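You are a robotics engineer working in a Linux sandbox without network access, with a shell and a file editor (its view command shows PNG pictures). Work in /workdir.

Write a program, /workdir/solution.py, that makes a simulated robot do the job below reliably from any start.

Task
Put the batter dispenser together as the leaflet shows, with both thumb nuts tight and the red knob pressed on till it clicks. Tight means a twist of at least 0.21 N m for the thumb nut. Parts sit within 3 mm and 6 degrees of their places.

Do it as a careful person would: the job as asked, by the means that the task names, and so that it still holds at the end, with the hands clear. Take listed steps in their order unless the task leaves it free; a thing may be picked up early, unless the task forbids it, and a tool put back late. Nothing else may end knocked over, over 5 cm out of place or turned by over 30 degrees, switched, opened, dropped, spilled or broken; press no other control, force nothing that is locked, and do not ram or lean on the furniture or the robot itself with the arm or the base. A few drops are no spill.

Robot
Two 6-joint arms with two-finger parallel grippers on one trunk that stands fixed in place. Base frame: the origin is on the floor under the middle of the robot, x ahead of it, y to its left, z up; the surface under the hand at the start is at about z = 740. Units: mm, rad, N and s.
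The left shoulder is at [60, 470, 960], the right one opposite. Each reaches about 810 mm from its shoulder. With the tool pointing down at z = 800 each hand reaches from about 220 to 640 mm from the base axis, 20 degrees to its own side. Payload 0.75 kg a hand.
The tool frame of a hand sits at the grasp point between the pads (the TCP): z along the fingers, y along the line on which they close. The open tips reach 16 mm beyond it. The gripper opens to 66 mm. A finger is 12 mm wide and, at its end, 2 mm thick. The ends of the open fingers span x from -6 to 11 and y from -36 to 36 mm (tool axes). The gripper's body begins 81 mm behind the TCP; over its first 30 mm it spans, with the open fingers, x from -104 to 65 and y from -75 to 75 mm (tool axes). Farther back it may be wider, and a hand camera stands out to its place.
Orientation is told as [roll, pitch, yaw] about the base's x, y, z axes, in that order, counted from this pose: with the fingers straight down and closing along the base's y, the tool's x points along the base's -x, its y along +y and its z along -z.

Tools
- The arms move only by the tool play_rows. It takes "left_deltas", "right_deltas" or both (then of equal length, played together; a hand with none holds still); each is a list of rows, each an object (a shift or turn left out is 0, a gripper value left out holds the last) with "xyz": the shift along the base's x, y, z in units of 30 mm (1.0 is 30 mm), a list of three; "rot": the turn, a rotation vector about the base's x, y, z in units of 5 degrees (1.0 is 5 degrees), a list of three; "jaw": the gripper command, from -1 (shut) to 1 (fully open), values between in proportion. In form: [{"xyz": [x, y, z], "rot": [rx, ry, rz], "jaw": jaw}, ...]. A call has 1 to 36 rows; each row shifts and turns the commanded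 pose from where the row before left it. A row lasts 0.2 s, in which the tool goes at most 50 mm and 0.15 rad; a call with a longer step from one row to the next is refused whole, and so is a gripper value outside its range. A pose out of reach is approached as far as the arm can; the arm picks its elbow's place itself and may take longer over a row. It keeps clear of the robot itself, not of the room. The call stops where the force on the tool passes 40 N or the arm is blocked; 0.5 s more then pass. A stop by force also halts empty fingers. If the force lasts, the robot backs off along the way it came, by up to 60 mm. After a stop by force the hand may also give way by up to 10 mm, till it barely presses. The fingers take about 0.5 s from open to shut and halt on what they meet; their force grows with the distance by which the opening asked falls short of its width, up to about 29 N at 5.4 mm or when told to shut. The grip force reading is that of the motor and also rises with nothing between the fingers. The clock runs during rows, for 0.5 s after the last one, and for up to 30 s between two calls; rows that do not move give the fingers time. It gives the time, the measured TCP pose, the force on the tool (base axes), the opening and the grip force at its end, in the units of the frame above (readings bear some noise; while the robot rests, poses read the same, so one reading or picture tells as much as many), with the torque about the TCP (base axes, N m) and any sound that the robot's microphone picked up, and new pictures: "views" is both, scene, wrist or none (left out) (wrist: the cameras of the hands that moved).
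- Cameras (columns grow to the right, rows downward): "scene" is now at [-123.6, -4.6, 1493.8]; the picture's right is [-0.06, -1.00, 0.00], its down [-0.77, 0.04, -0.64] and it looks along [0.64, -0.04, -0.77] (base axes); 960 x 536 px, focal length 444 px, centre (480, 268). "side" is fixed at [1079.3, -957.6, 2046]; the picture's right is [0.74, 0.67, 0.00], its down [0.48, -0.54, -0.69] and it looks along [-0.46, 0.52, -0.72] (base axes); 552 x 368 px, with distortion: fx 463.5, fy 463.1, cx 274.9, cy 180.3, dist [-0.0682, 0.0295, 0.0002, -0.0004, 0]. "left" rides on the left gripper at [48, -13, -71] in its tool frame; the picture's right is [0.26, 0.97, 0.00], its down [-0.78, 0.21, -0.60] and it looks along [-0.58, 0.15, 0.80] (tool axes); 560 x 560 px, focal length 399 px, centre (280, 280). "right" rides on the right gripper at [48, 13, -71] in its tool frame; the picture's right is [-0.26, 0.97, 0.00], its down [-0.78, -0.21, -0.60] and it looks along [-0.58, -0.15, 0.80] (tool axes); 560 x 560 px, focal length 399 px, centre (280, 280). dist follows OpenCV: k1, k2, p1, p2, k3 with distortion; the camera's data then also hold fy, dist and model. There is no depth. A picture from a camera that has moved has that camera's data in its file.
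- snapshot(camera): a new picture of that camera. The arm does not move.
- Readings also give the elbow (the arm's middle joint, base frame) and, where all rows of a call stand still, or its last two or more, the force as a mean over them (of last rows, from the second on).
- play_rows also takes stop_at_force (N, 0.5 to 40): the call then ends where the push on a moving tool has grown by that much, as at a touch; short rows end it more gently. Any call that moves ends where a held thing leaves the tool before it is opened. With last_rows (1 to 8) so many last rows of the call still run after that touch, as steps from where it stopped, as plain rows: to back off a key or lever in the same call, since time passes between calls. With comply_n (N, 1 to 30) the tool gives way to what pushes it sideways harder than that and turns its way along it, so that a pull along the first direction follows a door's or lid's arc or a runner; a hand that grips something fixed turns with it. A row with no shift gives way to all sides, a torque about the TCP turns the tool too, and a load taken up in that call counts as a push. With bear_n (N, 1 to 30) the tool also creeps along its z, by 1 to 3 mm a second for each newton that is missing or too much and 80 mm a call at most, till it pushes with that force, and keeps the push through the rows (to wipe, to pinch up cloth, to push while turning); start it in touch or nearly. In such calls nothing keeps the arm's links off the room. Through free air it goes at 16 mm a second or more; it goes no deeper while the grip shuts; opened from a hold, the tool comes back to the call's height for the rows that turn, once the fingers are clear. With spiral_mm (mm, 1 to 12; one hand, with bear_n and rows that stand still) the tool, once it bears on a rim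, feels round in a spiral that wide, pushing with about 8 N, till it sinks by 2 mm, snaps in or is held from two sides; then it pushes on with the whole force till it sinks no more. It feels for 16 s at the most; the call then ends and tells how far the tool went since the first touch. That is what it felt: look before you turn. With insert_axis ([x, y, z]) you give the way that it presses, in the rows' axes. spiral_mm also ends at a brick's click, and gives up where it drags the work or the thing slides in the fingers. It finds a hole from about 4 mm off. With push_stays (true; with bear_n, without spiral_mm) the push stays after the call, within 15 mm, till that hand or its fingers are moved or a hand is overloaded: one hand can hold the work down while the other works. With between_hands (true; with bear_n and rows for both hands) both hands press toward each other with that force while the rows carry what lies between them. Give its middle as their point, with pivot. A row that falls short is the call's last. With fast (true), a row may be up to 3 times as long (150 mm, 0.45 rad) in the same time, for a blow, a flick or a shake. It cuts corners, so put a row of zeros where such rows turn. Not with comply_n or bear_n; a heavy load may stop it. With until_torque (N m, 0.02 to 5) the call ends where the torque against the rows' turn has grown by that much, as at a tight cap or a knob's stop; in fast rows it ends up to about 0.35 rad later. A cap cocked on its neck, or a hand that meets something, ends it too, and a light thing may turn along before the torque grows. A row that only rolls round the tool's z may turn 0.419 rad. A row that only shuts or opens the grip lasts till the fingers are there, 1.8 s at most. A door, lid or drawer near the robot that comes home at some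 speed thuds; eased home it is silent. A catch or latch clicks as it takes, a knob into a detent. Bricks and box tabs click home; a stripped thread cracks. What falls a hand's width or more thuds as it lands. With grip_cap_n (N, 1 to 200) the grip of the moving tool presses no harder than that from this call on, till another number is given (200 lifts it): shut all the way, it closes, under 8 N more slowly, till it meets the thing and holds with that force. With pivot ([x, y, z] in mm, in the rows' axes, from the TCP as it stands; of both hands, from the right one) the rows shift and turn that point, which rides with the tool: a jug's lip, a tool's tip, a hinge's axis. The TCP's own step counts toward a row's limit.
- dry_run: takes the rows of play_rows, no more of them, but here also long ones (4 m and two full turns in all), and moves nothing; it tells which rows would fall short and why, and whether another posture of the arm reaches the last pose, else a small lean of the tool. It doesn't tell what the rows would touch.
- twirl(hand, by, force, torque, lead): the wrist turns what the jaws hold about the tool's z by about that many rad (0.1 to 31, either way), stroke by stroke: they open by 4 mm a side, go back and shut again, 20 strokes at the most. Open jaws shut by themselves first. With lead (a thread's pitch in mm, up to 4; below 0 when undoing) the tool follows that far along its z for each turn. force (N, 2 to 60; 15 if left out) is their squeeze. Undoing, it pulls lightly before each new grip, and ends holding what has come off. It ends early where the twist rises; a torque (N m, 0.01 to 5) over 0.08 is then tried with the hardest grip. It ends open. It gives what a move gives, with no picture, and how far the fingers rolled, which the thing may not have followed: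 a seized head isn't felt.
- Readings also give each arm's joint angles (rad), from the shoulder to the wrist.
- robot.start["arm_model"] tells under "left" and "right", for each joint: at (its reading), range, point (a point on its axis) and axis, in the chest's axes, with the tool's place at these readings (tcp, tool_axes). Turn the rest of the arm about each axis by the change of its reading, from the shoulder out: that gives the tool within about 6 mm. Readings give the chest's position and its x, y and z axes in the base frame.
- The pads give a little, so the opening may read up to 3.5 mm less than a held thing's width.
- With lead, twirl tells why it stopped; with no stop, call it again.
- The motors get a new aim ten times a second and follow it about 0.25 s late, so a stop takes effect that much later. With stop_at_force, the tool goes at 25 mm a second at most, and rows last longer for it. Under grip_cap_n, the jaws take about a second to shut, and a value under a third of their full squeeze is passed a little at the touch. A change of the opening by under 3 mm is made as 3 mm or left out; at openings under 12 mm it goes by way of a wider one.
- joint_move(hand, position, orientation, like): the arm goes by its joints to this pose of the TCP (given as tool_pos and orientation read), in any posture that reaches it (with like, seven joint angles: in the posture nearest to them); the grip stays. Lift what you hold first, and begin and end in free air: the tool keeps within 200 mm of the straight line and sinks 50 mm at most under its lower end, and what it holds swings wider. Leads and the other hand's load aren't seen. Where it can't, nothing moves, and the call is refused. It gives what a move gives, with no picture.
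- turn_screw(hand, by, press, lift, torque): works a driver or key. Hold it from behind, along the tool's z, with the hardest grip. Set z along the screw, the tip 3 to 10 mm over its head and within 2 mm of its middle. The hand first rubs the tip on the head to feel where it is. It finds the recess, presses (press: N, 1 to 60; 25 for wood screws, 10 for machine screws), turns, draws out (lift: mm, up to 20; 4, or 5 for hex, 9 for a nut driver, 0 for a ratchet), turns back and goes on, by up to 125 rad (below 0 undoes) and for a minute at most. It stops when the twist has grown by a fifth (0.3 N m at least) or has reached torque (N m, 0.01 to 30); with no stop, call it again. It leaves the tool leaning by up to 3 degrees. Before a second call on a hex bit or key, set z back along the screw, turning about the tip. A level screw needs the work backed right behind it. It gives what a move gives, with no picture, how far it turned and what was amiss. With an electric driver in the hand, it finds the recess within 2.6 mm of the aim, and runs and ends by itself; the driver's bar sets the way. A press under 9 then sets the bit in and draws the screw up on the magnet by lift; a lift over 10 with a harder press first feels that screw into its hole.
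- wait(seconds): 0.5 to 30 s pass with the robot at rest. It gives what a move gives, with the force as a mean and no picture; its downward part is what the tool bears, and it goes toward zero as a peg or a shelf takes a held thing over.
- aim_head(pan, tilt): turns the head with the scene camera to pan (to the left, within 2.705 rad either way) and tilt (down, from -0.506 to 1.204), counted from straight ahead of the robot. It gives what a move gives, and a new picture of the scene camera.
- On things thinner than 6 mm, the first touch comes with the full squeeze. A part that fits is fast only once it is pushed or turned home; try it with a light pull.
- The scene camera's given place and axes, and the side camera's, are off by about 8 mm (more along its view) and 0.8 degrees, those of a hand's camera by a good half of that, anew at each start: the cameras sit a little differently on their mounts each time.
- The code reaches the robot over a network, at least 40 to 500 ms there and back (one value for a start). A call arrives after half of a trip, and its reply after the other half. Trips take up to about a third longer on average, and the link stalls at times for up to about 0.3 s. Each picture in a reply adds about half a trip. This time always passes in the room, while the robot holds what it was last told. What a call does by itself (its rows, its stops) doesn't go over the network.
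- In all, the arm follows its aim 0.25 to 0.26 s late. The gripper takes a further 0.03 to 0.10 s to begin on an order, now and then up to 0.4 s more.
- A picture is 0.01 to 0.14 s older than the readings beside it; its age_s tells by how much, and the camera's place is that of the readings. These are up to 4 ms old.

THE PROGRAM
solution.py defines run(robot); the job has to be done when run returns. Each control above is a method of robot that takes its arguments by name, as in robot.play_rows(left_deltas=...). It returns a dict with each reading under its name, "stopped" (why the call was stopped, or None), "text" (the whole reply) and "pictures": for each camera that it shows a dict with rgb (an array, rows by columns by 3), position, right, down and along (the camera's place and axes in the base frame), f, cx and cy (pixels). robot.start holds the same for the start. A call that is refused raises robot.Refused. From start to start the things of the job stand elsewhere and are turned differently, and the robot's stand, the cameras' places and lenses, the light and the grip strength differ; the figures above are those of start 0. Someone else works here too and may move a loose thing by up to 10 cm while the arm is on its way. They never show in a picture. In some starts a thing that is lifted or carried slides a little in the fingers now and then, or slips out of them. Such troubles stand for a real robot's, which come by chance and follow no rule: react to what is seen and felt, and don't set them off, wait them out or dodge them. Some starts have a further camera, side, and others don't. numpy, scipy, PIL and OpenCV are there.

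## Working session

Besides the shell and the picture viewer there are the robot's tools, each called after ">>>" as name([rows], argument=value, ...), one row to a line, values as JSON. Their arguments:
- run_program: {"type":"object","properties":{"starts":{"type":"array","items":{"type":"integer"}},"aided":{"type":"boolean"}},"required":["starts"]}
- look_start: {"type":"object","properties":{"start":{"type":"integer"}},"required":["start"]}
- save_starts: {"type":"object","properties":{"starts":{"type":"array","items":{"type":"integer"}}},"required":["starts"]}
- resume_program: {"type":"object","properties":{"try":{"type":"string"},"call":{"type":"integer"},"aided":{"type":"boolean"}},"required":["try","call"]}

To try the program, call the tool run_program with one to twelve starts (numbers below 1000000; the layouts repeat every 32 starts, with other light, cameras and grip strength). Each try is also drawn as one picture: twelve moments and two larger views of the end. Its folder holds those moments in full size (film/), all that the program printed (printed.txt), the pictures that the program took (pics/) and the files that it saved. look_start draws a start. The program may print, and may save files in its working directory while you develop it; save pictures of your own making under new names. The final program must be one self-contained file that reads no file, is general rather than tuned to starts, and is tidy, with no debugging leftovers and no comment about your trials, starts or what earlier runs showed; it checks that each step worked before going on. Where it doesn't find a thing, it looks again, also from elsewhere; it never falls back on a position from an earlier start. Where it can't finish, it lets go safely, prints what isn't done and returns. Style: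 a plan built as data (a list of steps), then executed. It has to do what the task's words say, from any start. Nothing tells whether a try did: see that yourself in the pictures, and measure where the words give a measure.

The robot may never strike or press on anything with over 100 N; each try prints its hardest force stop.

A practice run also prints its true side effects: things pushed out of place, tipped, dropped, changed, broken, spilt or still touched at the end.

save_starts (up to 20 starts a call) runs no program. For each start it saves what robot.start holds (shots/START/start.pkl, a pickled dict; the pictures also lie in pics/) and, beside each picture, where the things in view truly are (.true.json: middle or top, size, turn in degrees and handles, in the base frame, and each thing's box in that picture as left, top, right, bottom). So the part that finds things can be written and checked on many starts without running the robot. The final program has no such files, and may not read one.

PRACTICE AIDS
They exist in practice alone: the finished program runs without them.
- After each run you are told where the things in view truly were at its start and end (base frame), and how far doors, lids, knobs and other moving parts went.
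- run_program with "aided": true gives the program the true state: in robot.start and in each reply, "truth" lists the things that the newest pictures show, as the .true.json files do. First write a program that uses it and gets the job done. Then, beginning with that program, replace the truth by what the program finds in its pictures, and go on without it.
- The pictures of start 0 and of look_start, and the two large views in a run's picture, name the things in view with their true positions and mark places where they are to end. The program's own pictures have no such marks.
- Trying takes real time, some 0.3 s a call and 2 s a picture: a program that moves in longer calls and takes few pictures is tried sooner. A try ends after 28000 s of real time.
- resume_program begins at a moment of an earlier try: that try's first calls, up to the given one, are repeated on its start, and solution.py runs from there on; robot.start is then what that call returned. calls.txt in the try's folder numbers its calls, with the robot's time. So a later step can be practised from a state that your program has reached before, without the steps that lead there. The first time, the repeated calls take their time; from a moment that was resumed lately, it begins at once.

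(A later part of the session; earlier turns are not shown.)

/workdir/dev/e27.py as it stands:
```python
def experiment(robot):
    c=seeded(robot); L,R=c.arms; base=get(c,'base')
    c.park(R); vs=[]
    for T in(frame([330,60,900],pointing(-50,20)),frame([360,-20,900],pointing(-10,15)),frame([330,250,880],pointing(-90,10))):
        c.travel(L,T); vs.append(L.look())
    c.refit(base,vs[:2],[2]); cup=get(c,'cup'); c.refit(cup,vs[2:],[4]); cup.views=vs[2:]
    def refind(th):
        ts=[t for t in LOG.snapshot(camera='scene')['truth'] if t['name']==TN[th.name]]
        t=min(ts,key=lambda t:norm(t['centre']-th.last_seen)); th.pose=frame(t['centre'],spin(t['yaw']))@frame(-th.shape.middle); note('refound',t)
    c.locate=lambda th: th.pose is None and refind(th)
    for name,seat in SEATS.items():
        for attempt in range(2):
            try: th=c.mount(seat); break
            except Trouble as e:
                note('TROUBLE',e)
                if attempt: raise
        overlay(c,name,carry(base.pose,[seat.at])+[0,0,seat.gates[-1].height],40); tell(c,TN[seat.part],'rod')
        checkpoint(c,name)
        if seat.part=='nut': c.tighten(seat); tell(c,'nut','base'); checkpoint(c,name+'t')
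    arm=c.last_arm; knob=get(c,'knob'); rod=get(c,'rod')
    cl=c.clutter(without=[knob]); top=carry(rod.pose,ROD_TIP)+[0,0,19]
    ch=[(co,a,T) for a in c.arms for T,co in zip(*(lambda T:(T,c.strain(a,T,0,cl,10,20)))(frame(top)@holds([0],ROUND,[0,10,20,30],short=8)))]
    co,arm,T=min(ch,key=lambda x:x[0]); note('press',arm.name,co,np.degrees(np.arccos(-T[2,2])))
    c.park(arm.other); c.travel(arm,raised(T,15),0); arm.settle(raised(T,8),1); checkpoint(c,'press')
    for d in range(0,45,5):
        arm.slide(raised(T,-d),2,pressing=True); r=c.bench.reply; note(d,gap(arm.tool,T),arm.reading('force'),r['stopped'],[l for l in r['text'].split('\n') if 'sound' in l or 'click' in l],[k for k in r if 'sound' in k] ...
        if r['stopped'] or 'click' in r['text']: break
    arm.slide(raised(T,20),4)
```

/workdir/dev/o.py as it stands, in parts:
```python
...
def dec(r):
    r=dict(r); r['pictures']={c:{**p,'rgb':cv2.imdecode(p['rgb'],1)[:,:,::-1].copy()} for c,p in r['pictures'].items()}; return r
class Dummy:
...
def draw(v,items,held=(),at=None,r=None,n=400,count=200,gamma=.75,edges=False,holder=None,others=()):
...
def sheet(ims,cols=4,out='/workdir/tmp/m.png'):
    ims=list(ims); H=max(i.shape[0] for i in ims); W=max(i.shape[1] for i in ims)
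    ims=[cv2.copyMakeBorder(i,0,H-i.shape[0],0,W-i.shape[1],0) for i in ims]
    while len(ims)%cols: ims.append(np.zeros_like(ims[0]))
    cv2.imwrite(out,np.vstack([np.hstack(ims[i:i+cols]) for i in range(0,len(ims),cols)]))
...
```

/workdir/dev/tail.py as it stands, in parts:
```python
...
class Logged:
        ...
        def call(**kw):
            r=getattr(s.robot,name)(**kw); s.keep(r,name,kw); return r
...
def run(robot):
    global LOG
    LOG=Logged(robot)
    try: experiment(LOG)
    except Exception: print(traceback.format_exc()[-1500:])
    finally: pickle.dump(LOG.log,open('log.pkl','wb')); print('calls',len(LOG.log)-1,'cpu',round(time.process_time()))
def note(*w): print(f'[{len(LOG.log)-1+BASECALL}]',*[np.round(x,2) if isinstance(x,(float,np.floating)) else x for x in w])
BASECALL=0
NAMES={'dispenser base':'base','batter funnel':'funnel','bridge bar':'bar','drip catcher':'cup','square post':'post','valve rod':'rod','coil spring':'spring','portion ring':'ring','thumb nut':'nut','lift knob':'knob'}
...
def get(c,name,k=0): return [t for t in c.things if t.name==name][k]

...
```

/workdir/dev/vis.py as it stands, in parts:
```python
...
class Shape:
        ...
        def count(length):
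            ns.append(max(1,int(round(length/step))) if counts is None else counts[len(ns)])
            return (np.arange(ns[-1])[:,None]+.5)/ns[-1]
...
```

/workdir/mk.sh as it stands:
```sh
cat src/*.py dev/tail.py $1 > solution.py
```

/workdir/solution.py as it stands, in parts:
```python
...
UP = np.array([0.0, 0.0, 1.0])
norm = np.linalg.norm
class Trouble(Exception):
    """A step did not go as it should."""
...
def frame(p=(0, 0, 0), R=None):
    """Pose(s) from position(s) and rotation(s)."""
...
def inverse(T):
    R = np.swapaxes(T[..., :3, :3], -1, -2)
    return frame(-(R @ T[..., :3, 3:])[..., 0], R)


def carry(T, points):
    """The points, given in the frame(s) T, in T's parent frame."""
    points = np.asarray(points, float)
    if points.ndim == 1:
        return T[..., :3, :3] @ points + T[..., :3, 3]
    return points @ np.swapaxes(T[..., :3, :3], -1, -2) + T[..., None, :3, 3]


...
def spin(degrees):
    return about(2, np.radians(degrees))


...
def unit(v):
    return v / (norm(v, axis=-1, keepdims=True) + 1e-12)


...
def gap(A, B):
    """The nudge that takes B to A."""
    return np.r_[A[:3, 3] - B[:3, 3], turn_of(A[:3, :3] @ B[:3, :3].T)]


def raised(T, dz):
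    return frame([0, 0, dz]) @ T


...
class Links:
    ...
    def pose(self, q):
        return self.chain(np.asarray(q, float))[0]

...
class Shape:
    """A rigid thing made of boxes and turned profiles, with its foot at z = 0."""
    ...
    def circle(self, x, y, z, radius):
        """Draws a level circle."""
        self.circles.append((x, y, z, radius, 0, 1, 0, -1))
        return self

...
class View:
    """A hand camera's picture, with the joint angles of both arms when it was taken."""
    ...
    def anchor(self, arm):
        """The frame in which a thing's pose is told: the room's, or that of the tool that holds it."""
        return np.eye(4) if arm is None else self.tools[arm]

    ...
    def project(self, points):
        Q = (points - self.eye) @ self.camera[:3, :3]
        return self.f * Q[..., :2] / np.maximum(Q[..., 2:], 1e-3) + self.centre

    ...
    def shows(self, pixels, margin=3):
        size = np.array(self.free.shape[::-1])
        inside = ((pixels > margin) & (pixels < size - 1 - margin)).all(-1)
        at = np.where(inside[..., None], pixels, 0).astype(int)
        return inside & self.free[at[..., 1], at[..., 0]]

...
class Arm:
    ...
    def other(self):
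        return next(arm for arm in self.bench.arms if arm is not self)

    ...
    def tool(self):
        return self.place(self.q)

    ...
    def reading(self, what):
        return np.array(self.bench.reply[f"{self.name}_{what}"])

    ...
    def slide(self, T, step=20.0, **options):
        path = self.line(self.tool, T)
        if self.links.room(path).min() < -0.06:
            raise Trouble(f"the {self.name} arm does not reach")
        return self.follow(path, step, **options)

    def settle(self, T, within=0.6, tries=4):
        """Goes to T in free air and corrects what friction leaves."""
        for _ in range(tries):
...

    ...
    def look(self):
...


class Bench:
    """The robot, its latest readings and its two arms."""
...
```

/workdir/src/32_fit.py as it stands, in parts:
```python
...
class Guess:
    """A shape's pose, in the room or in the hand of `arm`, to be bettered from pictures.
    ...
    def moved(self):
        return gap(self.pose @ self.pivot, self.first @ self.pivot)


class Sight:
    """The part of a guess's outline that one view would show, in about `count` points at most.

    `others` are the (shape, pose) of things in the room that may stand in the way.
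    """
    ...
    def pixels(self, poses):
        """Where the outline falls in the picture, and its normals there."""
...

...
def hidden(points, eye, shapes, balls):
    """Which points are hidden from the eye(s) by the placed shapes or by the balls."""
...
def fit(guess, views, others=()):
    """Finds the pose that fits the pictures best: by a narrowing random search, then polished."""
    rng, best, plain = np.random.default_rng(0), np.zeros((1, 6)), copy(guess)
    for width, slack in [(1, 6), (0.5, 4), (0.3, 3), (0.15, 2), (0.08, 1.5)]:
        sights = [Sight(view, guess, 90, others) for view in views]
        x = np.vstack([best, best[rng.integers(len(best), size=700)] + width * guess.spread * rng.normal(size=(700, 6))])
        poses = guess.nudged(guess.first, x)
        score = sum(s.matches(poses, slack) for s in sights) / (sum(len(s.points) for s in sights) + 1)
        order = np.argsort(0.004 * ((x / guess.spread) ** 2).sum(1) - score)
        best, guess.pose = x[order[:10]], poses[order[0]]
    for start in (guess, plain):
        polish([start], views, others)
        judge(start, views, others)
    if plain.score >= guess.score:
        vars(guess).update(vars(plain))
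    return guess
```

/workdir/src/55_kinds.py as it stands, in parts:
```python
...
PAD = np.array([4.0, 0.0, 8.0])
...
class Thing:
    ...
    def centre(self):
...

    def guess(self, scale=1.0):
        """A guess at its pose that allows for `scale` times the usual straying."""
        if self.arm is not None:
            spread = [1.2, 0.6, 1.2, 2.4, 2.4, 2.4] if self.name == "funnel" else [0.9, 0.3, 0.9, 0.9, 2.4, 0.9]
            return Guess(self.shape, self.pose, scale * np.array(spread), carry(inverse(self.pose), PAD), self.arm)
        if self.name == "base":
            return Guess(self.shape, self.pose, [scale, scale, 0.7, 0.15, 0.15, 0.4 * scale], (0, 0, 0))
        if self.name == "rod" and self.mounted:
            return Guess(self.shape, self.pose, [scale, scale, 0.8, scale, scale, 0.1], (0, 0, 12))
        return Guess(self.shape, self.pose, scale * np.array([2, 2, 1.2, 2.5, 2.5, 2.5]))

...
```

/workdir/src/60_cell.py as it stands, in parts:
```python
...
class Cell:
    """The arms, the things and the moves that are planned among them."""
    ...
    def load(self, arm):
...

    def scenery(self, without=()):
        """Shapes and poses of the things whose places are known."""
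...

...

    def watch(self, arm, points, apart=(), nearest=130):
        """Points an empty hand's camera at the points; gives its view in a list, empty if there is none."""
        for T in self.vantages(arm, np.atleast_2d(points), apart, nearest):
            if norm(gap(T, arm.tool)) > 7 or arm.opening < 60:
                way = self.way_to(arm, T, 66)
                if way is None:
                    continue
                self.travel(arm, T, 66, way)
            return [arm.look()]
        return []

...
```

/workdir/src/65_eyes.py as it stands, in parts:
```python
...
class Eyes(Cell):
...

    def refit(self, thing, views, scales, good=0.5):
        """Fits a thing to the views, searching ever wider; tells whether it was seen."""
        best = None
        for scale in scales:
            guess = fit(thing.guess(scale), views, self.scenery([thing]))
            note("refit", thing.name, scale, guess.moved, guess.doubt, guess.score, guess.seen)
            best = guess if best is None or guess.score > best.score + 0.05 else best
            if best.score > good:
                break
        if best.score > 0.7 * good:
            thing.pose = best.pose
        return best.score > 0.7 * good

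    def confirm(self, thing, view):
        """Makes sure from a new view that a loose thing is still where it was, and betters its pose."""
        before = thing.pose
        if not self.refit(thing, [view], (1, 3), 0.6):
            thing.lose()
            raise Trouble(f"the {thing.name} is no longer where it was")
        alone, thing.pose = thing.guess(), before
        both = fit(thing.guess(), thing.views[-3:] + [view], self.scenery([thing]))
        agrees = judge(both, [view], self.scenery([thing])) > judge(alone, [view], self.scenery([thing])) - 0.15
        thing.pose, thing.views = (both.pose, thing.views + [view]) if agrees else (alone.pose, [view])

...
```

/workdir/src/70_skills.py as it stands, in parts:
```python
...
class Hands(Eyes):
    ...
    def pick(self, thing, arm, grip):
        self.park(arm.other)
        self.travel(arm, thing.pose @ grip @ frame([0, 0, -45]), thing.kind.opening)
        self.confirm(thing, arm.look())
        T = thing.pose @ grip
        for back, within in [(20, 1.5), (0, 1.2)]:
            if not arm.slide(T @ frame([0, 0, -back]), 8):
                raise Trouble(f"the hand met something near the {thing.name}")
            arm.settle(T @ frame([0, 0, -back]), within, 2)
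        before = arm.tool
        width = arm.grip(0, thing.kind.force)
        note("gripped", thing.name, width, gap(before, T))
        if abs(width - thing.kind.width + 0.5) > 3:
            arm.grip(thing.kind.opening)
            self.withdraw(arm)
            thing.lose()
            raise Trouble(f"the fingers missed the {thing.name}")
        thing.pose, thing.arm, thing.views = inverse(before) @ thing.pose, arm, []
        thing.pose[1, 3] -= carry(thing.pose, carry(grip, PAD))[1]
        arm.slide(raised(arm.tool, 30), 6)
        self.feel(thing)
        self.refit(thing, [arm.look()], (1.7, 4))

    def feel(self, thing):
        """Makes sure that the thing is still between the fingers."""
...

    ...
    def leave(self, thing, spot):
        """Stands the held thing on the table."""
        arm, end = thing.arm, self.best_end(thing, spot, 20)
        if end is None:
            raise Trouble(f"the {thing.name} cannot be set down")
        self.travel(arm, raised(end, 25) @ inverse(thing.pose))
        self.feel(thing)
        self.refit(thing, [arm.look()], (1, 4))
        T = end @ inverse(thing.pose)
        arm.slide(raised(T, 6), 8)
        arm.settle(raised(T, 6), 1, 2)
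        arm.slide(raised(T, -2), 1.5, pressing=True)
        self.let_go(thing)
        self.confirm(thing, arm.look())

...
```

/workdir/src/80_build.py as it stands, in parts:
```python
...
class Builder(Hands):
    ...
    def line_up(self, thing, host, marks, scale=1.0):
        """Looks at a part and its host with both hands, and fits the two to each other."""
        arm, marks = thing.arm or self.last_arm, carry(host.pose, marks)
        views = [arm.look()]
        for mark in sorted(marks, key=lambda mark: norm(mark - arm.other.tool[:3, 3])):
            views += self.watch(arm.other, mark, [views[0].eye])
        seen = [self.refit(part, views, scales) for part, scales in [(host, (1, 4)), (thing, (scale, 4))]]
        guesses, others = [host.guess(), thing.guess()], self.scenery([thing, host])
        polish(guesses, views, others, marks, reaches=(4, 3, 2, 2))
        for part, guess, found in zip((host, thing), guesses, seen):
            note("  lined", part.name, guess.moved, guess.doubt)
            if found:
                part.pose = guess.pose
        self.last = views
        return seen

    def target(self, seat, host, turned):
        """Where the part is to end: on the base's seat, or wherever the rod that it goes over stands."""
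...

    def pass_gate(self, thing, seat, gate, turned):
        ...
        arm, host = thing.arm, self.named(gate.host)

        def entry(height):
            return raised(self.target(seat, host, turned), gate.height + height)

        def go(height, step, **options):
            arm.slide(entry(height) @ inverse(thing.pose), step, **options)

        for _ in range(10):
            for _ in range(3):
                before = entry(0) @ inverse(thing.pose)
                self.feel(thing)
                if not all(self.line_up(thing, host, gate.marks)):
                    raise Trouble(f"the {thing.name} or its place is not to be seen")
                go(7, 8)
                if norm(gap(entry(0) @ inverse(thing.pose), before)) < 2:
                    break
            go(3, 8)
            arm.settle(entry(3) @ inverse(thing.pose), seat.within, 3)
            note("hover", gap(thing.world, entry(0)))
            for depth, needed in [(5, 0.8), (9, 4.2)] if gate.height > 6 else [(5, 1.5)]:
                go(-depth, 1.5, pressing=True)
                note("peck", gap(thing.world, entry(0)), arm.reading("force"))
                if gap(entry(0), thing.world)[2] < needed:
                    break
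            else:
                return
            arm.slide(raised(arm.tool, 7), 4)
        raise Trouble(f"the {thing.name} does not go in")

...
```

View /workdir/tmp/m.png

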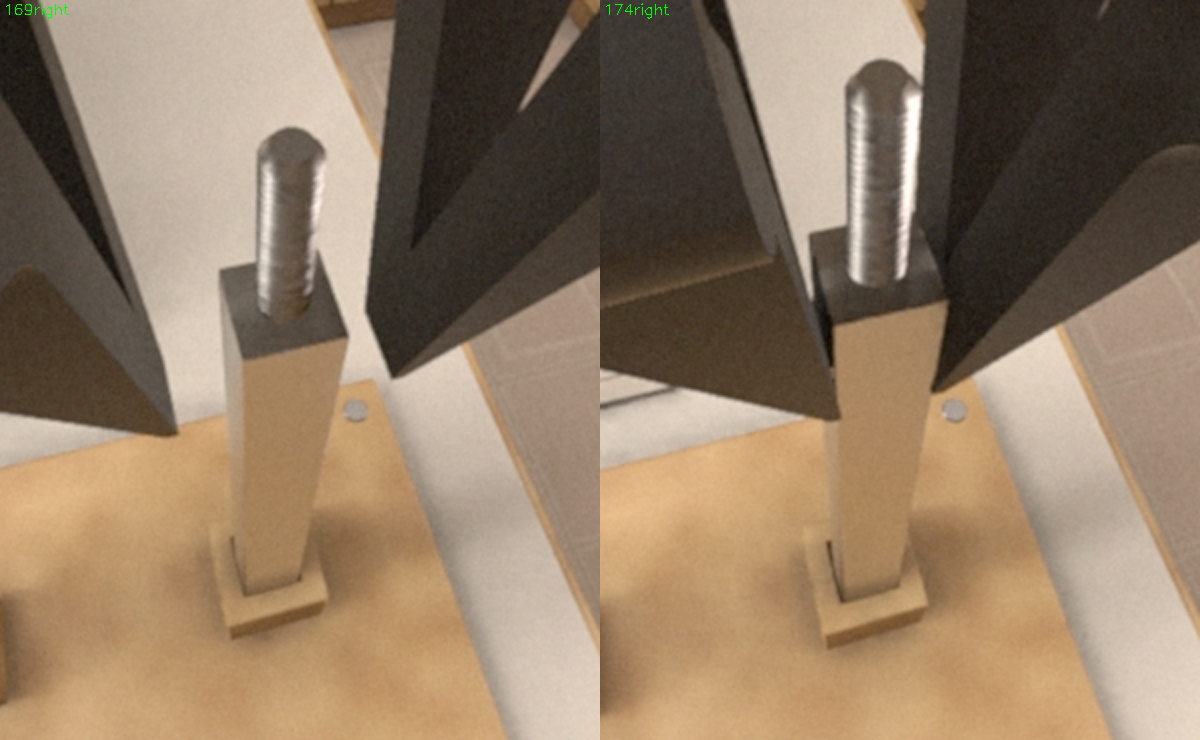

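```bash
cd /workdir; python3 - <<'E'
import re
def sub(f,a,b,n=1):
    s=open(f).read(); assert s.count(a)>=1,(f,a); open(f,'w').write(s.replace(a,b) if n==0 else s.replace(a,b,n))
sub('src/32_fit.py','''        return gap(self.pose @ self.pivot, self.first @ self.pivot)
''','''        return gap(self.pose @ self.pivot, self.first @ self.pivot)

    @property
    def merit(self):
        """The outline that the pictures bear out, less that which they belie."""
        return (self.score - 0.35) * self.seen
''')
sub('src/32_fit.py','if plain.score >= guess.score:','if plain.merit >= guess.merit:')
sub('src/55_kinds.py','''        if self.arm is not None:
            spread = [1.2, 0.6, 1.2, 2.4, 2.4, 2.4] if self.name == "funnel" else [0.9, 0.3, 0.9, 0.9, 2.4, 0.9]
            return Guess(self.shape, self.pose, scale * np.array(spread), carry(inverse(self.pose), PAD), self.arm)
''','''        if self.arm is not None:
            rock = (2.4 if self.name == "funnel" else 0.9) * scale ** 0.5
            spread = [scale, 0.3 * rock, scale, rock, 1.2 + 1.2 * scale, rock]
            return Guess(self.shape, self.pose, spread, carry(inverse(self.pose), PAD), self.arm)
''')
sub('src/65_eyes.py','''        """Fits a thing to the views, searching ever wider; tells whether it was seen."""
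        best = None
        for scale in scales:
            guess = fit(thing.guess(scale), views, self.scenery([thing]))
            note("refit", thing.name, scale, guess.moved, guess.doubt, guess.score, guess.seen)
            best = guess if best is None or guess.score > best.score + 0.05 else best
            if best.score > good:
                break
        if best.score > 0.7 * good:
            thing.pose = best.pose
        return best.score > 0.7 * good
''','''        """Fits a thing to the views, searching ever wider; tells whether it was seen."""
        best = None
        for scale in scales:
            guess = fit(thing.guess(scale), views, self.scenery([thing]))
            if best is None or guess.merit > best.merit + 0.05 * best.seen + 3:
                best, chosen = guess, scale
            if best.score > 0.85:
                break
        if best.score > good:
            thing.pose = best.pose
        note("refit", thing.name, chosen, best.moved, best.doubt, best.score, best.seen)
        return best.score > good
''')
sub('src/65_eyes.py','def refit(self, thing, views, scales, good=0.5)','def refit(self, thing, views, scales=(1, 3, 9), good=0.35)')
sub('src/65_eyes.py','(1, 3), 0.6)','(1, 3), 0.45)')
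sub('src/70_skills.py','''        arm.slide(raised(arm.tool, 30), 6)
        self.feel(thing)
        self.refit(thing, [arm.look()], (1.7, 4))
''','''        lifted = thing.centre[2] + 30
        for _ in range(3):
            arm.slide(raised(arm.tool, lifted - thing.centre[2]), 6)
            self.feel(thing)
            self.refit(thing, [arm.look()], (1.7, 4, 10))
            if thing.centre[2] > lifted - 5:
                break
''')
sub('src/70_skills.py','self.refit(thing, [arm.look()], (1, 4))','self.refit(thing, [arm.look()])')
sub('src/80_build.py','''        views = [arm.look()]
        for mark in sorted(marks, key=lambda mark: norm(mark - arm.other.tool[:3, 3])):
            views += self.watch(arm.other, mark, [views[0].eye])
        seen = [self.refit(part, views, scales) for part, scales in [(host, (1, 4)), (thing, (scale, 4))]]
''','''        views = [arm.look()]
        for mark in sorted(marks, key=lambda mark: norm(mark - arm.other.tool[:3, 3])):
            eyes = [views[0].eye] * self.in_sight(views[0], mark)
            for _ in range(2 - len(eyes) if len(marks) == 1 else 1):
                views += self.watch(arm.other, mark, eyes)
                eyes.append(views[-1].eye)
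        seen = [self.refit(host, views, (1, 4)), self.refit(thing, views, (scale, 4, 10))]
''')
sub('src/60_cell.py','''    def watch(self, arm''','''    def in_sight(self, view, point):
        near = point + 8 * unit(view.eye - point)
        return bool(view.shows(view.project(point), 20) and not hidden(near[None], view.eye, self.scenery(), view.other_arm)[0])

    def watch(self, arm''')
sub('src/80_build.py','''        def entry(height):
            return raised(self.target(seat, host, turned), gate.height + height)
''','''        def entry(height):
            return frame(offset + (gate.height + height) * UP) @ self.target(seat, host, turned)
''')
sub('src/80_build.py','''        for _ in range(10):
            for _ in range(3):
                before = entry(0) @ inverse(thing.pose)
                self.feel(thing)
                if not all(self.line_up(thing, host, gate.marks)):
                    raise Trouble(f"the {thing.name} or its place is not to be seen")
                go(7, 8)
                if norm(gap(entry(0) @ inverse(thing.pose), before)) < 2:
                    break
            go(3, 8)
            arm.settle(entry(3) @ inverse(thing.pose), seat.within, 3)
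            note("hover", gap(thing.world, entry(0)))
            for depth, needed in [(5, 0.8), (9, 4.2)] if gate.height > 6 else [(5, 1.5)]:
                go(-depth, 1.5, pressing=True)
                note("peck", gap(thing.world, entry(0)), arm.reading("force"))
                if gap(entry(0), thing.world)[2] < needed:
                    break
            else:
                return
            arm.slide(raised(arm.tool, 7), 4)
''','''        for attempt in range(12):
            offset = spin(137.5 * attempt) @ [1.1 * (attempt > 2), 0, 0]
            for _ in range(3):
                before = entry(0) @ inverse(thing.pose)
                self.feel(thing)
                if not all(self.line_up(thing, host, gate.marks)):
                    raise Trouble(f"the {thing.name} or its place is not to be seen")
                change = norm(gap(entry(0) @ inverse(thing.pose), before))
                if change > 15:
                    raise Trouble(f"the {thing.name} has shifted")
                go(7, 8)
                if change < 4:
                    break
            go(3, 8)
            arm.settle(entry(3) @ inverse(thing.pose), seat.within, 3)
            note("hover", gap(thing.world, entry(0)))
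            for depth, needed in [(5, 0.8), (9, 4.2)] if gate.height > 6 else [(5, 1.5)]:
                go(-depth, 1.5, pressing=True)
                note("peck", gap(thing.world, entry(0)), arm.reading("force"))
                if gap(entry(0), thing.world)[2] < needed:
                    break
            else:
                return
            arm.slide(raised(arm.tool, 7), 4)
''')
sub('dev/tail.py','''def note(*w): print(f'[{len(LOG.log)-1+BASECALL}]',*[np.round(x,2) if isinstance(x,(float,np.floating)) else x for x in w])
''','''STATES=[]; SHAPES={}; CELLS=[]
_init=Cell.__init__
def _hook(s,robot): _init(s,robot); CELLS.append(s)
Cell.__init__=_hook
def note(*w):
    print(f'[{len(LOG.log)-1+BASECALL}]',*[np.round(x,2) if isinstance(x,(float,np.floating)) else x for x in w])
    c=CELLS[-1]
    for t in c.things: SHAPES.setdefault(id(t.shape),t.shape)
    STATES.append((len(LOG.log)-1,[(a.error.copy(),a.stand.copy()) for a in c.arms],[(t.name,id(t.shape),t.pose.copy(),t.arm and t.arm.name) for t in c.things if t.pose is not None]))
''')
sub('dev/tail.py',"finally: pickle.dump(LOG.log,open('log.pkl','wb'));","finally: pickle.dump(LOG.log,open('log.pkl','wb')); pickle.dump((STATES,{k:vars(s) for k,s in SHAPES.items()}),open('states.pkl','wb'));")
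sub('dev/e27.py','for attempt in range(2)','for attempt in range(4)')
sub('dev/e27.py','if attempt: raise','if attempt==3: raise')
E
cat > tmp/see.py <<'E'
"""python3 tmp/see.py RUN call[:thing[:radius]] ... : pictures with the believed state drawn in"""
exec(open('/workdir/dev/o.py').read())
run=sorted(glob.glob(f'/workdir/runs/{sys.argv[1]}*'))[-1]; L=load(run); S,SH=pickle.load(open(run+'/states.pkl','rb'))
b=Bench(Dummy(dec(L[0]))) if 'left' in L[0]['pictures'] else None
if b is None:
    r=dec(L[0]); r['pictures']={**dec(L[1])['pictures'],**dec(L[2])['pictures']}; b=Bench(Dummy(r))
A={a.name:a for a in b.arms}; ims=[]
def shape(k): s=Shape(); vars(s).update(SH[k]); return s
for arg in sys.argv[2:]:
    w=arg.split(':'); lo,_,hi=w[0].partition('-')
    for i in range(int(lo),int(hi or lo)+1):
      for h in A:
        if h not in L[i]['pictures']: continue
        later=[s for s in S if s[0]>=i] or S[-1:]; st=[s for s in later if s[0]==later[0][0]][-1]
        for a,(e,s) in zip(b.arms,st[1]): a.error,a.stand=e,s
        v=View(dec(L[i]),A[h]); v.n=i
        T=[(n,shape(k),p,A.get(a)) for n,k,p,a in st[2]]; W=[(s,v.anchor(a)@p) for n,s,p,a in T]
        at=r=None
        if len(w)>1:
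            c=[carry(P,s.middle if len(w)<4 else [0,0,float(w[3])]) for (n,*_),(s,P) in zip(T,W) if n==w[1]]
            c.sort(key=lambda p:norm(v.project(p)-[280,170])); at=c[0] if c else None; r=float(w[2]) if len(w)>2 else 50
        n=400; im=draw(v,[],at=at,r=r,n=n)
        if at is None: M=np.array([[-560/n,0,559.5],[0,-560/n,559.5]])
        else:
            u=v.project(at); s=r*v.f/norm(v.eye-at); up=v.project(at+[0,0,5])-u; a=np.arctan2(up[0],-up[1]); co,sn=np.cos(a),np.sin(a); k=2*s/n
            M=np.array([[co*k,-sn*k,0],[sn*k,co*k,0]]); M[:,2]=u-M[:,:2]@[n/2,n/2]
        Mi=cv2.invertAffineTransform(M)
        for j,(nm,s,p,a) in enumerate(T):
            for u in Sight(v,Guess(s,p,[1]*6,arm=a),s.length/3.5,W[:j]+W[j+1:]).pixels(p)[0]: cv2.circle(im,tuple(np.round((Mi@[*u,1])*16).clip(-1e6,1e6).astype(int)),9,(0,255,0) if a else (255,0,255),-1,cv2.LINE_AA,4)
        ims.append(im)
sheet(ims,4 if len(ims)>6 or len(ims)==4 else 3 if len(ims)>2 else 2)
E
sh mk.sh dev/e27.py; python3 -c "import ast;ast.parse(open('/workdir/solution.py').read())"
```

```text
(no output)
```

>>> run_program(starts=[1], aided=true)

```text
start 1: the program ran to its end; ended at 1780 s after 685 calls; force stops 0; side effects: none; picture: runs/029_start1/film.png
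truly, at the start (base frame, mm): dispenser base middle [423.0, -20.0, 759.0], turned -88.0 degrees; drip catcher middle [309.0, 282.0, 758.0], turned 113.0 degrees; square post middle [530.0, -195.0, 829.0], turned -90.0 degrees; square post middle [530.0, -270.0, 829.0], turned -90.0 degrees; batter funnel middle [505.0, 185.0, 800.0], turned -90.0 degrees; valve rod middle [435.0, -270.0, 815.0], turned -90.0 degrees; coil spring middle [456.0, -226.0, 763.0], turned -14.0 degrees; portion ring middle [540.0, -151.0, 757.0], turned -80.0 degrees; bridge bar middle [311.0, -28.0, 754.0], turned -92.0 degrees; thumb nut middle [255.0, -57.0, 748.0], turned -75.0 degrees; thumb nut middle [335.0, 147.0, 756.0], turned 78.0 degrees; lift knob middle [254.0, -176.0, 751.0], turned 4.0 degrees
truly, at the end (base frame, mm): dispenser base middle [423.0, -20.0, 759.0], turned -88.0 degrees; drip catcher middle [424.0, -22.0, 767.0], turned -13.0 degrees; square post middle [420.0, 57.0, 835.0], turned 1.0 degrees; square post middle [427.0, -98.0, 835.0], turned -89.0 degrees; batter funnel middle [423.0, -20.0, 846.0], turned -87.0 degrees; valve rod middle [423.0, -20.0, 863.0], turned -71.0 degrees; coil spring middle [423.0, -19.0, 883.0], turned 20.0 degrees; portion ring middle [423.0, -18.0, 877.0], turned -70.0 degrees; bridge bar middle [423.0, -20.0, 903.0], turned -87.0 degrees; thumb nut middle [420.0, 57.0, 915.0], turned -92.0 degrees; thumb nut middle [427.0, -98.0, 915.0], turned 118.0 degrees; lift knob middle [423.0, -20.0, 930.0], turned -103.0 degrees; number ball middle [315.0, 420.0, 762.0], turned -90.0 degrees; number ball middle [315.0, 365.0, 762.0], turned -90.0 degrees; number ball middle [315.0, 475.0, 762.0], turned -90.0 degrees; number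 ball middle [370.0, 392.0, 762.0], turned -90.0 degrees
662] refit rod 1 [-0.07 -0.01 -0.01  0.06 -0.03  0.  ] [0.69 0.61 0.79 0.64 0.63 0.1 ] 0.52 43
[662] refit knob 4 [ 0.15 -0.6  -4.18 -1.06  1.41  0.  ] [ 0.55  0.38  0.92  2.34  3.19 10.  ] 0.85 102
[662]   lined rod [-0.01 -0.05 -0.01  0.09  0.02  0.  ] [0.72 0.7  0.79 0.66 0.65 0.1 ]
[662]   lined knob [ 0.06  0.04 -0.11 -0.17  0.27 -0.  ] [0.28 0.2  0.51 1.22 1.57 2.5 ]
[662] left [-0.03 -0.4  -4.29 -1.23  1.68  0.  ]
   TRUE valve rod [423.0, -20.0, 863.0] -71.0 0 [796.0, 930.0]
   TRUE lift knob [423.0, -19.0, 931.0] -102.0 0 [920.0, 943.0]
CHECKPOINT knob 663
[663] press right 0.48 10.0
CHECKPOINT press 666
[667] 0 [ 0.09 -0.01  1.48  0.02  0.06  0.12] [ -8.6 -10.7  -5.6] None [] []
   TRUE dispenser base [423.0, -20.0, 759.0] -88.0 0 [740.0, 778.0]
   TRUE lift knob [423.0, -19.0, 931.0] -102.0 0 [920.0, 943.0]
[669] 5 [ 1.17  1.27 -2.91  0.43 -0.17  0.22] [1.7 1.5 0.1] None [] []
   TRUE dispenser base [423.0, -20.0, 759.0] -88.0 0 [740.0, 778.0]
   TRUE lift knob [423.0, -19.0, 931.0] -102.0 0 [920.0, 943.0]
[671] 10 [ 1.36  1.57 -2.89  0.72 -0.45  0.29] [6.3 8.9 4.8] None [] []
   TRUE dispenser base [423.0, -20.0, 759.0] -88.0 0 [740.0, 778.0]
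   TRUE lift knob [424.0, -19.0, 931.0] -102.0 0 [920.0, 943.0]
[673] 15 [ 1.64  1.47 -3.26  1.06 -0.93  0.24] [-1.6 -2.5  7. ] None [] []
   TRUE dispenser base [423.0, -20.0, 759.0] -88.0 0 [740.0, 778.0]
   TRUE lift knob [424.0, -19.0, 931.0] -102.0 0 [920.0, 943.0]
[675] 20 [ 2.83  2.07 -3.04  1.63 -1.24 -0.05] [-2.9 -2.7  9.3] None [] []
   TRUE dispenser base [423.0, -20.0, 759.0] -88.0 0 [740.0, 778.0]
   TRUE lift knob [425.0, -18.0, 931.0] -103.0 1 [919.0, 943.0]
[677] 25 [ 3.51  2.27 -4.14  1.88 -1.4  -0.09] [ 2.2  2.6 15.7] None [] []
   TRUE dispenser base [423.0, -20.0, 759.0] -88.0 0 [740.0, 778.0]
   TRUE lift knob [426.0, -18.0, 930.0] -103.0 1 [918.0, 942.0]
[679] 30 [ 4.49  2.18 -4.09  2.31 -2.12 -0.22] [ 4.1  4.1 19.5] None [] []
   TRUE dispenser base [423.0, -20.0, 759.0] -88.0 0 [740.0, 778.0]
   TRUE lift knob [427.0, -18.0, 930.0] -103.0 2 [918.0, 942.0]
[681] 35 [ 5.08  2.07 -3.88  2.75 -2.23 -0.1 ] [ 0.5  0.  21.7] None [] []
   TRUE dispenser base [423.0, -20.0, 759.0] -88.0 0 [740.0, 778.0]
   TRUE lift knob [428.0, -18.0, 930.0] -103.0 2 [918.0, 942.0]
[683] 40 [ 5.06  1.97 -3.86  3.08 -2.63 -0.27] [-11.9 -13.2  17.9] None [] []
   TRUE dispenser base [423.0, -20.0, 759.0] -88.0 0 [740.0, 778.0]
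   TRUE lift knob [428.0, -18.0, 930.0] -103.0 2 [918.0, 942.0]
calls 685 cpu 114
```

```bash
cd /workdir; grep -v ^truly runs/029_start1/printed.txt | grep -v -e 'refit' -e 'lined' | cut -c1-190 | head -170; grep -i -e 'truly' runs/029_start1/printed.txt | grep -v -e 'at the start' -e 'at the end' | cut -c1-400; ls runs/029_start1 | head -40
```

```text
[7] carry cup left 3.12 [ 0.89 -0.51 24.89] 20.0
[14] gripped cup 51.2 [ 0.53 -0.49  1.04 -0.21 -0.07  0.03]
[25] hover [-0.34 -0.11  2.42  0.01 -0.13  0.22]
[26] peck [ 1.04 -1.54 -1.67 -0.36 -0.51 -0.11] [ 1.2 -1.7  0.4]
[34] seated [ 1.08 -0.96  0.6  -1.51 -3.5  -0.14]
[38] left [ 0.74 -1.1  -0.21  0.07 -0.23 -0.1 ]
   TRUE drip catcher [424.0, -22.0, 767.0] -13.0 0 [754.0, 780.0]
   TRUE valve rod [435.0, -270.0, 815.0] -90.0 0 [748.0, 882.0]
CHECKPOINT cup 39
[39] carry post right 1.59 [ -0.    -0.54 123.93] 30.0
[46] gripped post 11.0 [-0.48 -0.75 -0.21  0.24  0.34 -0.03]
[65] hover [ 0.75 -0.5   2.44  0.02 -0.24 -0.03]
[66] peck [ 1.61  1.03  1.04  0.31 -0.37  0.01] [ -8.1 -10.   -1.2]
[78] hover [ 0.74 -0.24  2.54 -0.12 -0.03 -0.21]
[79] peck [-0.83 -0.59 -6.87 -0.02 -0.03  0.11] [-6.5 -8.3 -4.2]
[80] peck [-0.82 -0.76 -8.67 -0.19  0.16 -0.3 ] [-5.9 -6.8 -3.9]
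[87] seated [ 0.1   0.24  0.07 -0.08  0.05  0.32]
[95] left [ 0.07  0.23  0.77  0.07 -0.12  0.63]
   TRUE square post [420.0, 58.0, 836.0] 2.0 0 [754.0, 917.0]
   TRUE square post [530.0, -270.0, 829.0] -90.0 0 [748.0, 911.0]
   TRUE valve rod [435.0, -270.0, 815.0] -90.0 0 [748.0, 882.0]
CHECKPOINT post0 96
[96] carry post right 0.47 [  0.   4. 103.] 0.0
[105] gripped post 11.0 [ 0.79  0.08 -0.09 -0.14  0.    0.03]
[118] hover [ 0.04  0.17  2.72 -0.   -0.04 -0.01]
[119] peck [-0.18  0.27 -3.78  0.01 -0.15  0.07] [-6.  -6.4 -3.3]
[120] peck [-0.09  0.26 -7.68  0.01 -0.14  0.08] [ 0.4 -0.5  0.6]
[127] seated [-0.35  0.33  0.61 -0.29  0.52  0.31]
[134] left [ 0.24 -0.19  1.05 -0.05 -0.18  0.22]
   TRUE square post [420.0, 58.0, 836.0] 2.0 0 [754.0, 917.0]
   TRUE square post [427.0, -98.0, 836.0] -87.0 0 [754.0, 917.0]
   TRUE valve rod [435.0, -270.0, 815.0] -90.0 0 [748.0, 882.0]
CHECKPOINT post1 135
[135] carry funnel left 0.79 [-14.32 -52.34 104.57] 10.0
[144] gripped funnel 3.5 [-0.2  -0.49  0.42 -0.01  0.05 -0.25]
[158] hover [ 0.43 -0.38  1.73 -0.08  0.05  0.08]
[159] peck [ 0.1  -1.36 -3.32 -0.22 -0.03  0.  ] [  8.9 -11.7  -1.1]
[160] peck [-0.22 -0.54 -8.34 -0.1  -0.07 -0.03] [ 5.8 -7.6 -2.4]
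[168] seated [ 0.62 -0.27  0.84  0.19 -0.34  0.32]
[174] left [-0.19 -0.61  0.64  0.13  0.2   0.28]
   TRUE batter funnel [423.0, -21.0, 846.0] -87.0 0 [794.0, 899.0]
   TRUE valve rod [435.0, -270.0, 815.0] -90.0 0 [748.0, 882.0]
CHECKPOINT funnel 175
[175] carry rod right 0.8 [ -0.51   0.89 130.89] 20.0
[183] gripped rod 7.0 [ 0.18 -0.75  0.8  -0.02 -0.15 -0.26]
[194] hover [ 2.04 -1.69  2.26 -0.19  0.01 -0.09]
[195] peck [-0.56  1.06 -8.86 -0.2   0.16 -0.02] [11.9 15.6  4.3]
[196] peck [ -0.57   1.13 -14.16  -0.21   0.16   0.11] [13.1 16.7  3.6]
[201] seated [ 0.83  0.78  0.15  0.47 -0.65  0.2 ]
[206] left [-0.12  0.57 -0.05  0.06  0.28 -0.17]
   TRUE valve rod [424.0, -20.0, 863.0] -73.0 0 [796.0, 930.0]
CHECKPOINT rod 207
[207] carry spring right 1.52 [ 1.8   1.8  28.57] 10.0
[216] gripped spring 14.2 [-0.02 -0.55  0.03  0.1  -0.06 -0.31]
[228] hover [ 0.08 -1.88  2.33 -0.4  -0.02 -0.07]
[229] peck [ 0.94  1.07 -0.29  0.48 -0.41 -0.22] [-2.  -1.7 -0.4]
[237] hover [ 0.36  0.9   3.95  0.22 -0.15  0.04]
[238] peck [ 0.24  0.46 -4.95  0.22 -0.15  0.08] [10.4 13.3  2.9]
[239] peck [-0.44 -0.   -9.47  0.14  0.21  0.23] [-3.3 -3.6 -2.5]
[242] seated [-0.17 -0.29  7.12 -0.89  0.26  0.13]
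[246] left [ 0.6   0.16 -0.7   0.6  -0.26  0.  ]
   TRUE valve rod [424.0, -20.0, 863.0] -73.0 0 [796.0, 930.0]
   TRUE coil spring [424.0, -21.0, 883.0] 16.0 0 [868.0, 898.0]
CHECKPOINT spring 247
[247] carry ring right 2.12 [-1.28  2.21 20.57] 10.0
[254] gripped ring 26.0 [ 0.31 -0.53  0.9  -0.07 -0.26 -0.21]
[266] hover [ 0.06  0.2   4.45  0.11 -0.12 -0.17]
[267] peck [-1.38 -1.3  -5.25 -0.29  0.22  0.14] [-1.5 -1.7 -1.8]
[268] peck [-0.95 -0.86 -8.95 -0.16  0.11  0.16] [ 2.9  2.4 -0.6]
[273] seated [ 0.4   1.23  8.47  1.31 -0.31  0.19]
[277] left [-0.47  0.1  -1.   -0.13 -0.66 -0.  ]
   TRUE valve rod [424.0, -20.0, 863.0] -73.0 0 [796.0, 930.0]
   TRUE portion ring [423.0, -20.0, 877.0] -71.0 0 [868.0, 886.0]
CHECKPOINT ring 278
[278] carry bar right 4.22 [20.54 -0.   17.93] 30.0
[286] gripped bar 25.2 [-0.44 -0.28  0.34  0.01  0.14 -0.14]
[300] hover [-0.16 -0.08  2.94  0.01 -0.01 -0.01]
[301] peck [ 0.56 -0.16 -5.79 -0.1  -0.03 -0.16] [ 3.9  2.8 -0.2]
[302] peck [ 0.3   0.25 -9.16  0.01 -0.11  0.02] [ 3.3  2.5 -0.9]
[314] hover [ 0.44 -0.14  1.93 -0.16 -0.03 -0.02]
[315] peck [-0.01  0.27 -4.31  0.01 -0.21  0.17] [6.3 6.  0.4]
[316] peck [-0.84 -0.56 -8.32 -0.   -0.02  0.01] [ 1.7  1.6 -0.4]
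[323] seated [ 0.53 -0.33 -0.58 -0.28 -0.54 -0.44]
[331] left [-0.12 -0.06 -0.    0.01 -0.49  0.06]
   TRUE valve rod [424.0, -20.0, 863.0] -73.0 0 [796.0, 930.0]
   TRUE bridge bar [423.0, -21.0, 903.0] -87.0 0 [899.0, 907.0]
CHECKPOINT bar 332
[332] carry nut left 2.54 [ 2.46 -0.66 20.57] 10.0
[341] gripped nut 26.2 [-0.99  0.35 -0.96  0.07 -0.02 -0.21]
[355] hover [ 0.4  -0.29  2.39  0.01  0.17  0.02]
[356] peck [-0.22  0.06 -4.23 -0.27 -0.24  0.11] [ 0.4  0.2 -1.2]
[364] seated [ 0.42 -0.58 -0.2   0.43  0.62 -0.12]
[372] left [-0.08 -0.02 -0.21  0.18  0.66 -0.01]
   TRUE valve rod [424.0, -19.0, 863.0] -73.0 0 [796.0, 930.0]
   TRUE thumb nut [420.0, 57.0, 921.0] -58.0 0 [913.0, 930.0]
   TRUE thumb nut [335.0, 147.0, 756.0] 78.0 0 [748.0, 765.0]
CHECKPOINT nut0 373
[373] stroke left 9 10.0
[379] turn 27.0 119.88 [ 1.27 -0.02  1.66 -0.23 -0.23 -0.05] [-0.28 -0.24  0.05] None
[384] turn 27.0 120.03 [ 0.6   0.17  0.76 -0.42 -0.39 -0.05] [ 0.25  0.13 -0.04] None
[391] turn 27.0 120.55 [ 0.67  1.04 -0.74  0.06 -0.3  -0.16] [ 0.2   0.02 -0.04] None
[397] turn 27.0 119.92 [ 0.48  0.75  0.77 -0.14 -0.45 -0.01] [ 0.21  0.11 -0.03] None
[402] turn 27.0 120.35 [ 0.89  1.35  0.05 -0.06 -0.32 -0.37] [-0.2  -0.44  0.04] None
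[407] turn 27.0 120.22 [ 1.09  1.45 -0.43  0.01 -0.28 -0.15] [ 0.07 -0.01 -0.02] None
[413] turn 27.0 120.53 [ 0.95 -1.16  0.77 -0.14 -0.46 -0.36] [0.35 0.12 0.01] None
[418] turn 27.0 120.59 [ 0.67  0.63  0.24  0.04 -0.37 -0.43] [ 0.21  0.04 -0.02] None
[424] turn 27.0 120.08 [ 0.09  1.   -2.09  0.05 -0.6  -0.09] [ 0.31  0.1  -0.02] None
[430] turn 27.0 120.3 [ 0.5   0.91 -1.57 -0.   -0.47 -0.34] [ 0.2   0.02 -0.04] None
[435] turn 27.0 120.55 [ 0.48 -0.57  1.04 -0.28 -0.54 -0.5 ] [-0.19 -0.15  0.02] None
[440] turn 27.0 120.85 [ 0.91  0.14  0.65 -0.28 -0.42 -0.51] [-0.24 -0.2   0.1 ] None
[445] turn 26.8 120.3 [ 1.1   1.03 -0.06 -0.03 -0.53 -0.34] [-0.31 -0.27  0.07] None
[450] turn 26.8 120.51 [ 1.02  0.63 -0.59 -0.17 -0.59 -0.43] [-0.23 -0.19  0.05] None
[455] turn 26.8 120.19 [-0.17  2.61 -0.33  0.05 -0.37 -0.23] [-0.12 -0.29  0.02] None
[461] turn 26.8 120.57 [ 0.5   1.2  -0.16  0.04 -0.69 -0.6 ] [ 0.29  0.14 -0.06] None
[468] turn 26.8 121.28 [-0.46  0.43  2.2  -0.61 -0.68 -1.24] [-0.32 -0.21  0.07] None
[473] turn 26.8 121.21 [-0.19 -0.92 -1.49 -0.31 -0.79 -0.84] [-0.17 -0.14  0.13] None
[478] turn 26.8 52.05 [ 5.03 -1.43 -0.11 -0.11  0.36 67.92] [ 0.01  0.1  -0.13] stopped in row 12 (left hand): the torque grew by the amount asked; the commanded pose is now the measured one
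[484] turn 27.0 19.55 [  2.38   0.71   2.37  -0.49   0.62 100.63] [-0.21 -0.25 -0.06] stopped in row 6 (left hand): the torque grew by the amount asked; the commanded pose is now the measure
   TRUE dispenser base [423.0, -20.0, 759.0] -88.0 0 [740.0, 778.0]
   TRUE thumb nut [420.0, 58.0, 915.0] -92.0 0 [907.0, 924.0]
   TRUE thumb nut [335.0, 147.0, 756.0] 78.0 0 [748.0, 765.0]
CHECKPOINT nut0t 487
[487] carry nut left 4.44 [ 1.47 -1.47 20.7 ] 40.0
[494] gripped nut 26.2 [ 0.2   0.42  0.54 -0.18 -0.3  -0.1 ]
[504] hover [ 0.57  0.12  3.41 -0.21  0.03  0.08]
[505] peck [-1.06  0.98 -5.84  0.33  0.41 -0.04] [-1.5  1.5 -0.9]
[512] seated [-1.99 -0.16 -1.54 -0.84 -0.33 -0.02]
[519] left [-2.08  0.88 -0.83  1.13  1.62 -0.  ]
   TRUE valve rod [423.0, -20.0, 863.0] -71.0 0 [796.0, 930.0]
   TRUE thumb nut [420.0, 57.0, 915.0] -92.0 0 [907.0, 924.0]
   TRUE thumb nut [427.0, -99.0, 921.0] 153.0 0 [913.0, 930.0]
CHECKPOINT nut1 520
[520] stroke right 9 0.0
[525] turn 26.2 119.0 [ 0.69 -0.67 -0.95 -1.23 -0.62  0.88] [-0.03  0.31  0.  ] None
[530] turn 26.2 119.57 [ 0.99 -0.47 -0.22 -1.   -0.66  0.59] [ 0.18 -0.1  -0.02] None
[536] turn 26.2 119.8 [ 0.09 -0.17  0.51 -1.05 -0.65  0.36] [-0.13  0.36  0.02] None
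[541] turn 26.5 119.29 [ 1.59 -0.16 -0.45 -1.19 -0.74  0.88] [-0.19  0.35  0.05] None
[547] turn 26.5 119.11 [ 0.89 -0.37 -0.62 -1.19 -0.74  1.  ] [0.19 0.01 0.07] None
[552] turn 26.5 119.69 [ 0.69 -0.27  0.11 -1.18 -0.68  0.6 ] [0.07 0.26 0.01] None
[557] turn 26.5 119.11 [ 0.78  0.24 -0.05 -1.2  -0.8   0.88] [ 0.15 -0.01  0.05] None
[562] turn 26.5 118.94 [ 0.48 -0.08 -1.94 -1.32 -0.48  0.77] [ 0.1   0.14 -0.05] None
[568] turn 26.5 119.4 [ 1.18 -0.57  0.6  -1.01 -0.71  0.6 ] [0.14 0.02 0.01] None
[573] turn 26.5 119.39 [ 0.78 -0.47 -1.16 -1.19 -0.74  0.72] [ 0.16 -0.08  0.  ] None
[578] turn 26.5 118.88 [-0.02 -0.28 -0.84 -1.05 -0.65  0.72] [ 0.28 -0.24 -0.05] None
[583] turn 26.5 119.39 [-0.32 -0.27  1.31 -0.93 -0.96  0.78] [-0.17  0.24  0.  ] None
[589] turn 26.5 119.11 [ 0.58  0.42 -1.68 -1.28 -0.61  0.89] [-0.13  0.31  0.02] None
[595] turn 26.5 118.93 [-0.32  0.03  1.86 -1.01 -0.71  0.83] [ 0.11 -0.17  0.01] None
[600] turn 26.5 119.4 [-1.03 -0.39 -0.22 -0.92 -0.55  0.78] [-0.06  0.29  0.02] None
[605] turn 26.5 119.34 [-0.13 -0.29 -1.88 -1.06 -0.64  0.9 ] [-0.12  0.32  0.03] None
[611] turn 26.8 119.05 [ 0.17  0.12  0.45 -0.79 -0.75  0.95] [ 0.1  -0.13  0.02] None
[617] turn 26.8 119.1 [-0.73 -0.09 -0.62 -0.77 -0.69  0.79] [ 0.2  -0.08 -0.02] None
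[622] turn 26.8 44.01 [-2.25  3.91  0.05 -0.51 -0.16 75.89] [ 0.12 -0.24 -0.22] stopped in row 9 (right hand): the torque grew by the amount asked; the commanded pose is now the measured one
[628] turn 26.5 7.74 [ -5.15   4.09  -2.05  -0.31   0.23 112.51] [ 0.23 -0.18 -0.18] stopped in row 3 (right hand): the torque grew by the amount asked; the commanded pose is now the measure
   TRUE dispenser base [423.0, -20.0, 759.0] -88.0 0 [740.0, 778.0]
   TRUE thumb nut [420.0, 57.0, 915.0] -92.0 0 [907.0, 924.0]
   TRUE thumb nut [427.0, -98.0, 915.0] 118.0 0 [907.0, 924.0]
CHECKPOINT nut1t 631
[631] carry knob right 2.95 [-2.21  1.28 20.57] 10.0
[639] gripped knob 28.2 [ 0.05 -0.08  0.17 -0.02 -0.08 -0.05]
[654] hover [ 0.27  0.75  1.43  0.01 -0.08 -0.01]
[655] peck [-1.29 -1.26 -4.76 -0.24  0.07 -0.  ] [-5.2 -6.  -4.8]
[659] seated [-0.07 -0.28 -0.28 -0.08 -1.11  0.04]
[662] left [-0.03 -0.4  -4.29 -1.23  1.68  0.  ]
   TRUE valve rod [423.0, -20.0, 863.0] -71.0 0 [796.0, 930.0]
   TRUE lift knob [423.0, -19.0, 931.0] -102.0 0 [920.0, 943.0]
CHECKPOINT knob 663
[663] press right 0.48 10.0
CHECKPOINT press 666
[667] 0 [ 0.09 -0.01  1.48  0.02  0.06  0.12] [ -8.6 -10.7  -5.6] None [] []
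   TRUE dispenser base [423.0, -20.0, 759.0] -88.0 0 [740.0, 778.0]
calls.txt
cp_bar.pkl
cp_cup.pkl
cp_funnel.pkl
cp_knob.pkl
cp_nut0.pkl
cp_nut0t.pkl
cp_nut1.pkl
cp_nut1t.pkl
cp_post0.pkl
cp_post1.pkl
cp_press.pkl
cp_ring.pkl
cp_rod.pkl
cp_spring.pkl
film
film.png
log.pkl
o_bar.png
o_cup.png
o_funnel.png
o_knob.png
o_nut0.png
o_nut1.png
o_post0.png
o_post1.png
o_ring.png
o_rod.png
o_spring.png
pics
printed.txt
solution.py
states.pkl
```

View /workdir/runs/029_start1/film.png

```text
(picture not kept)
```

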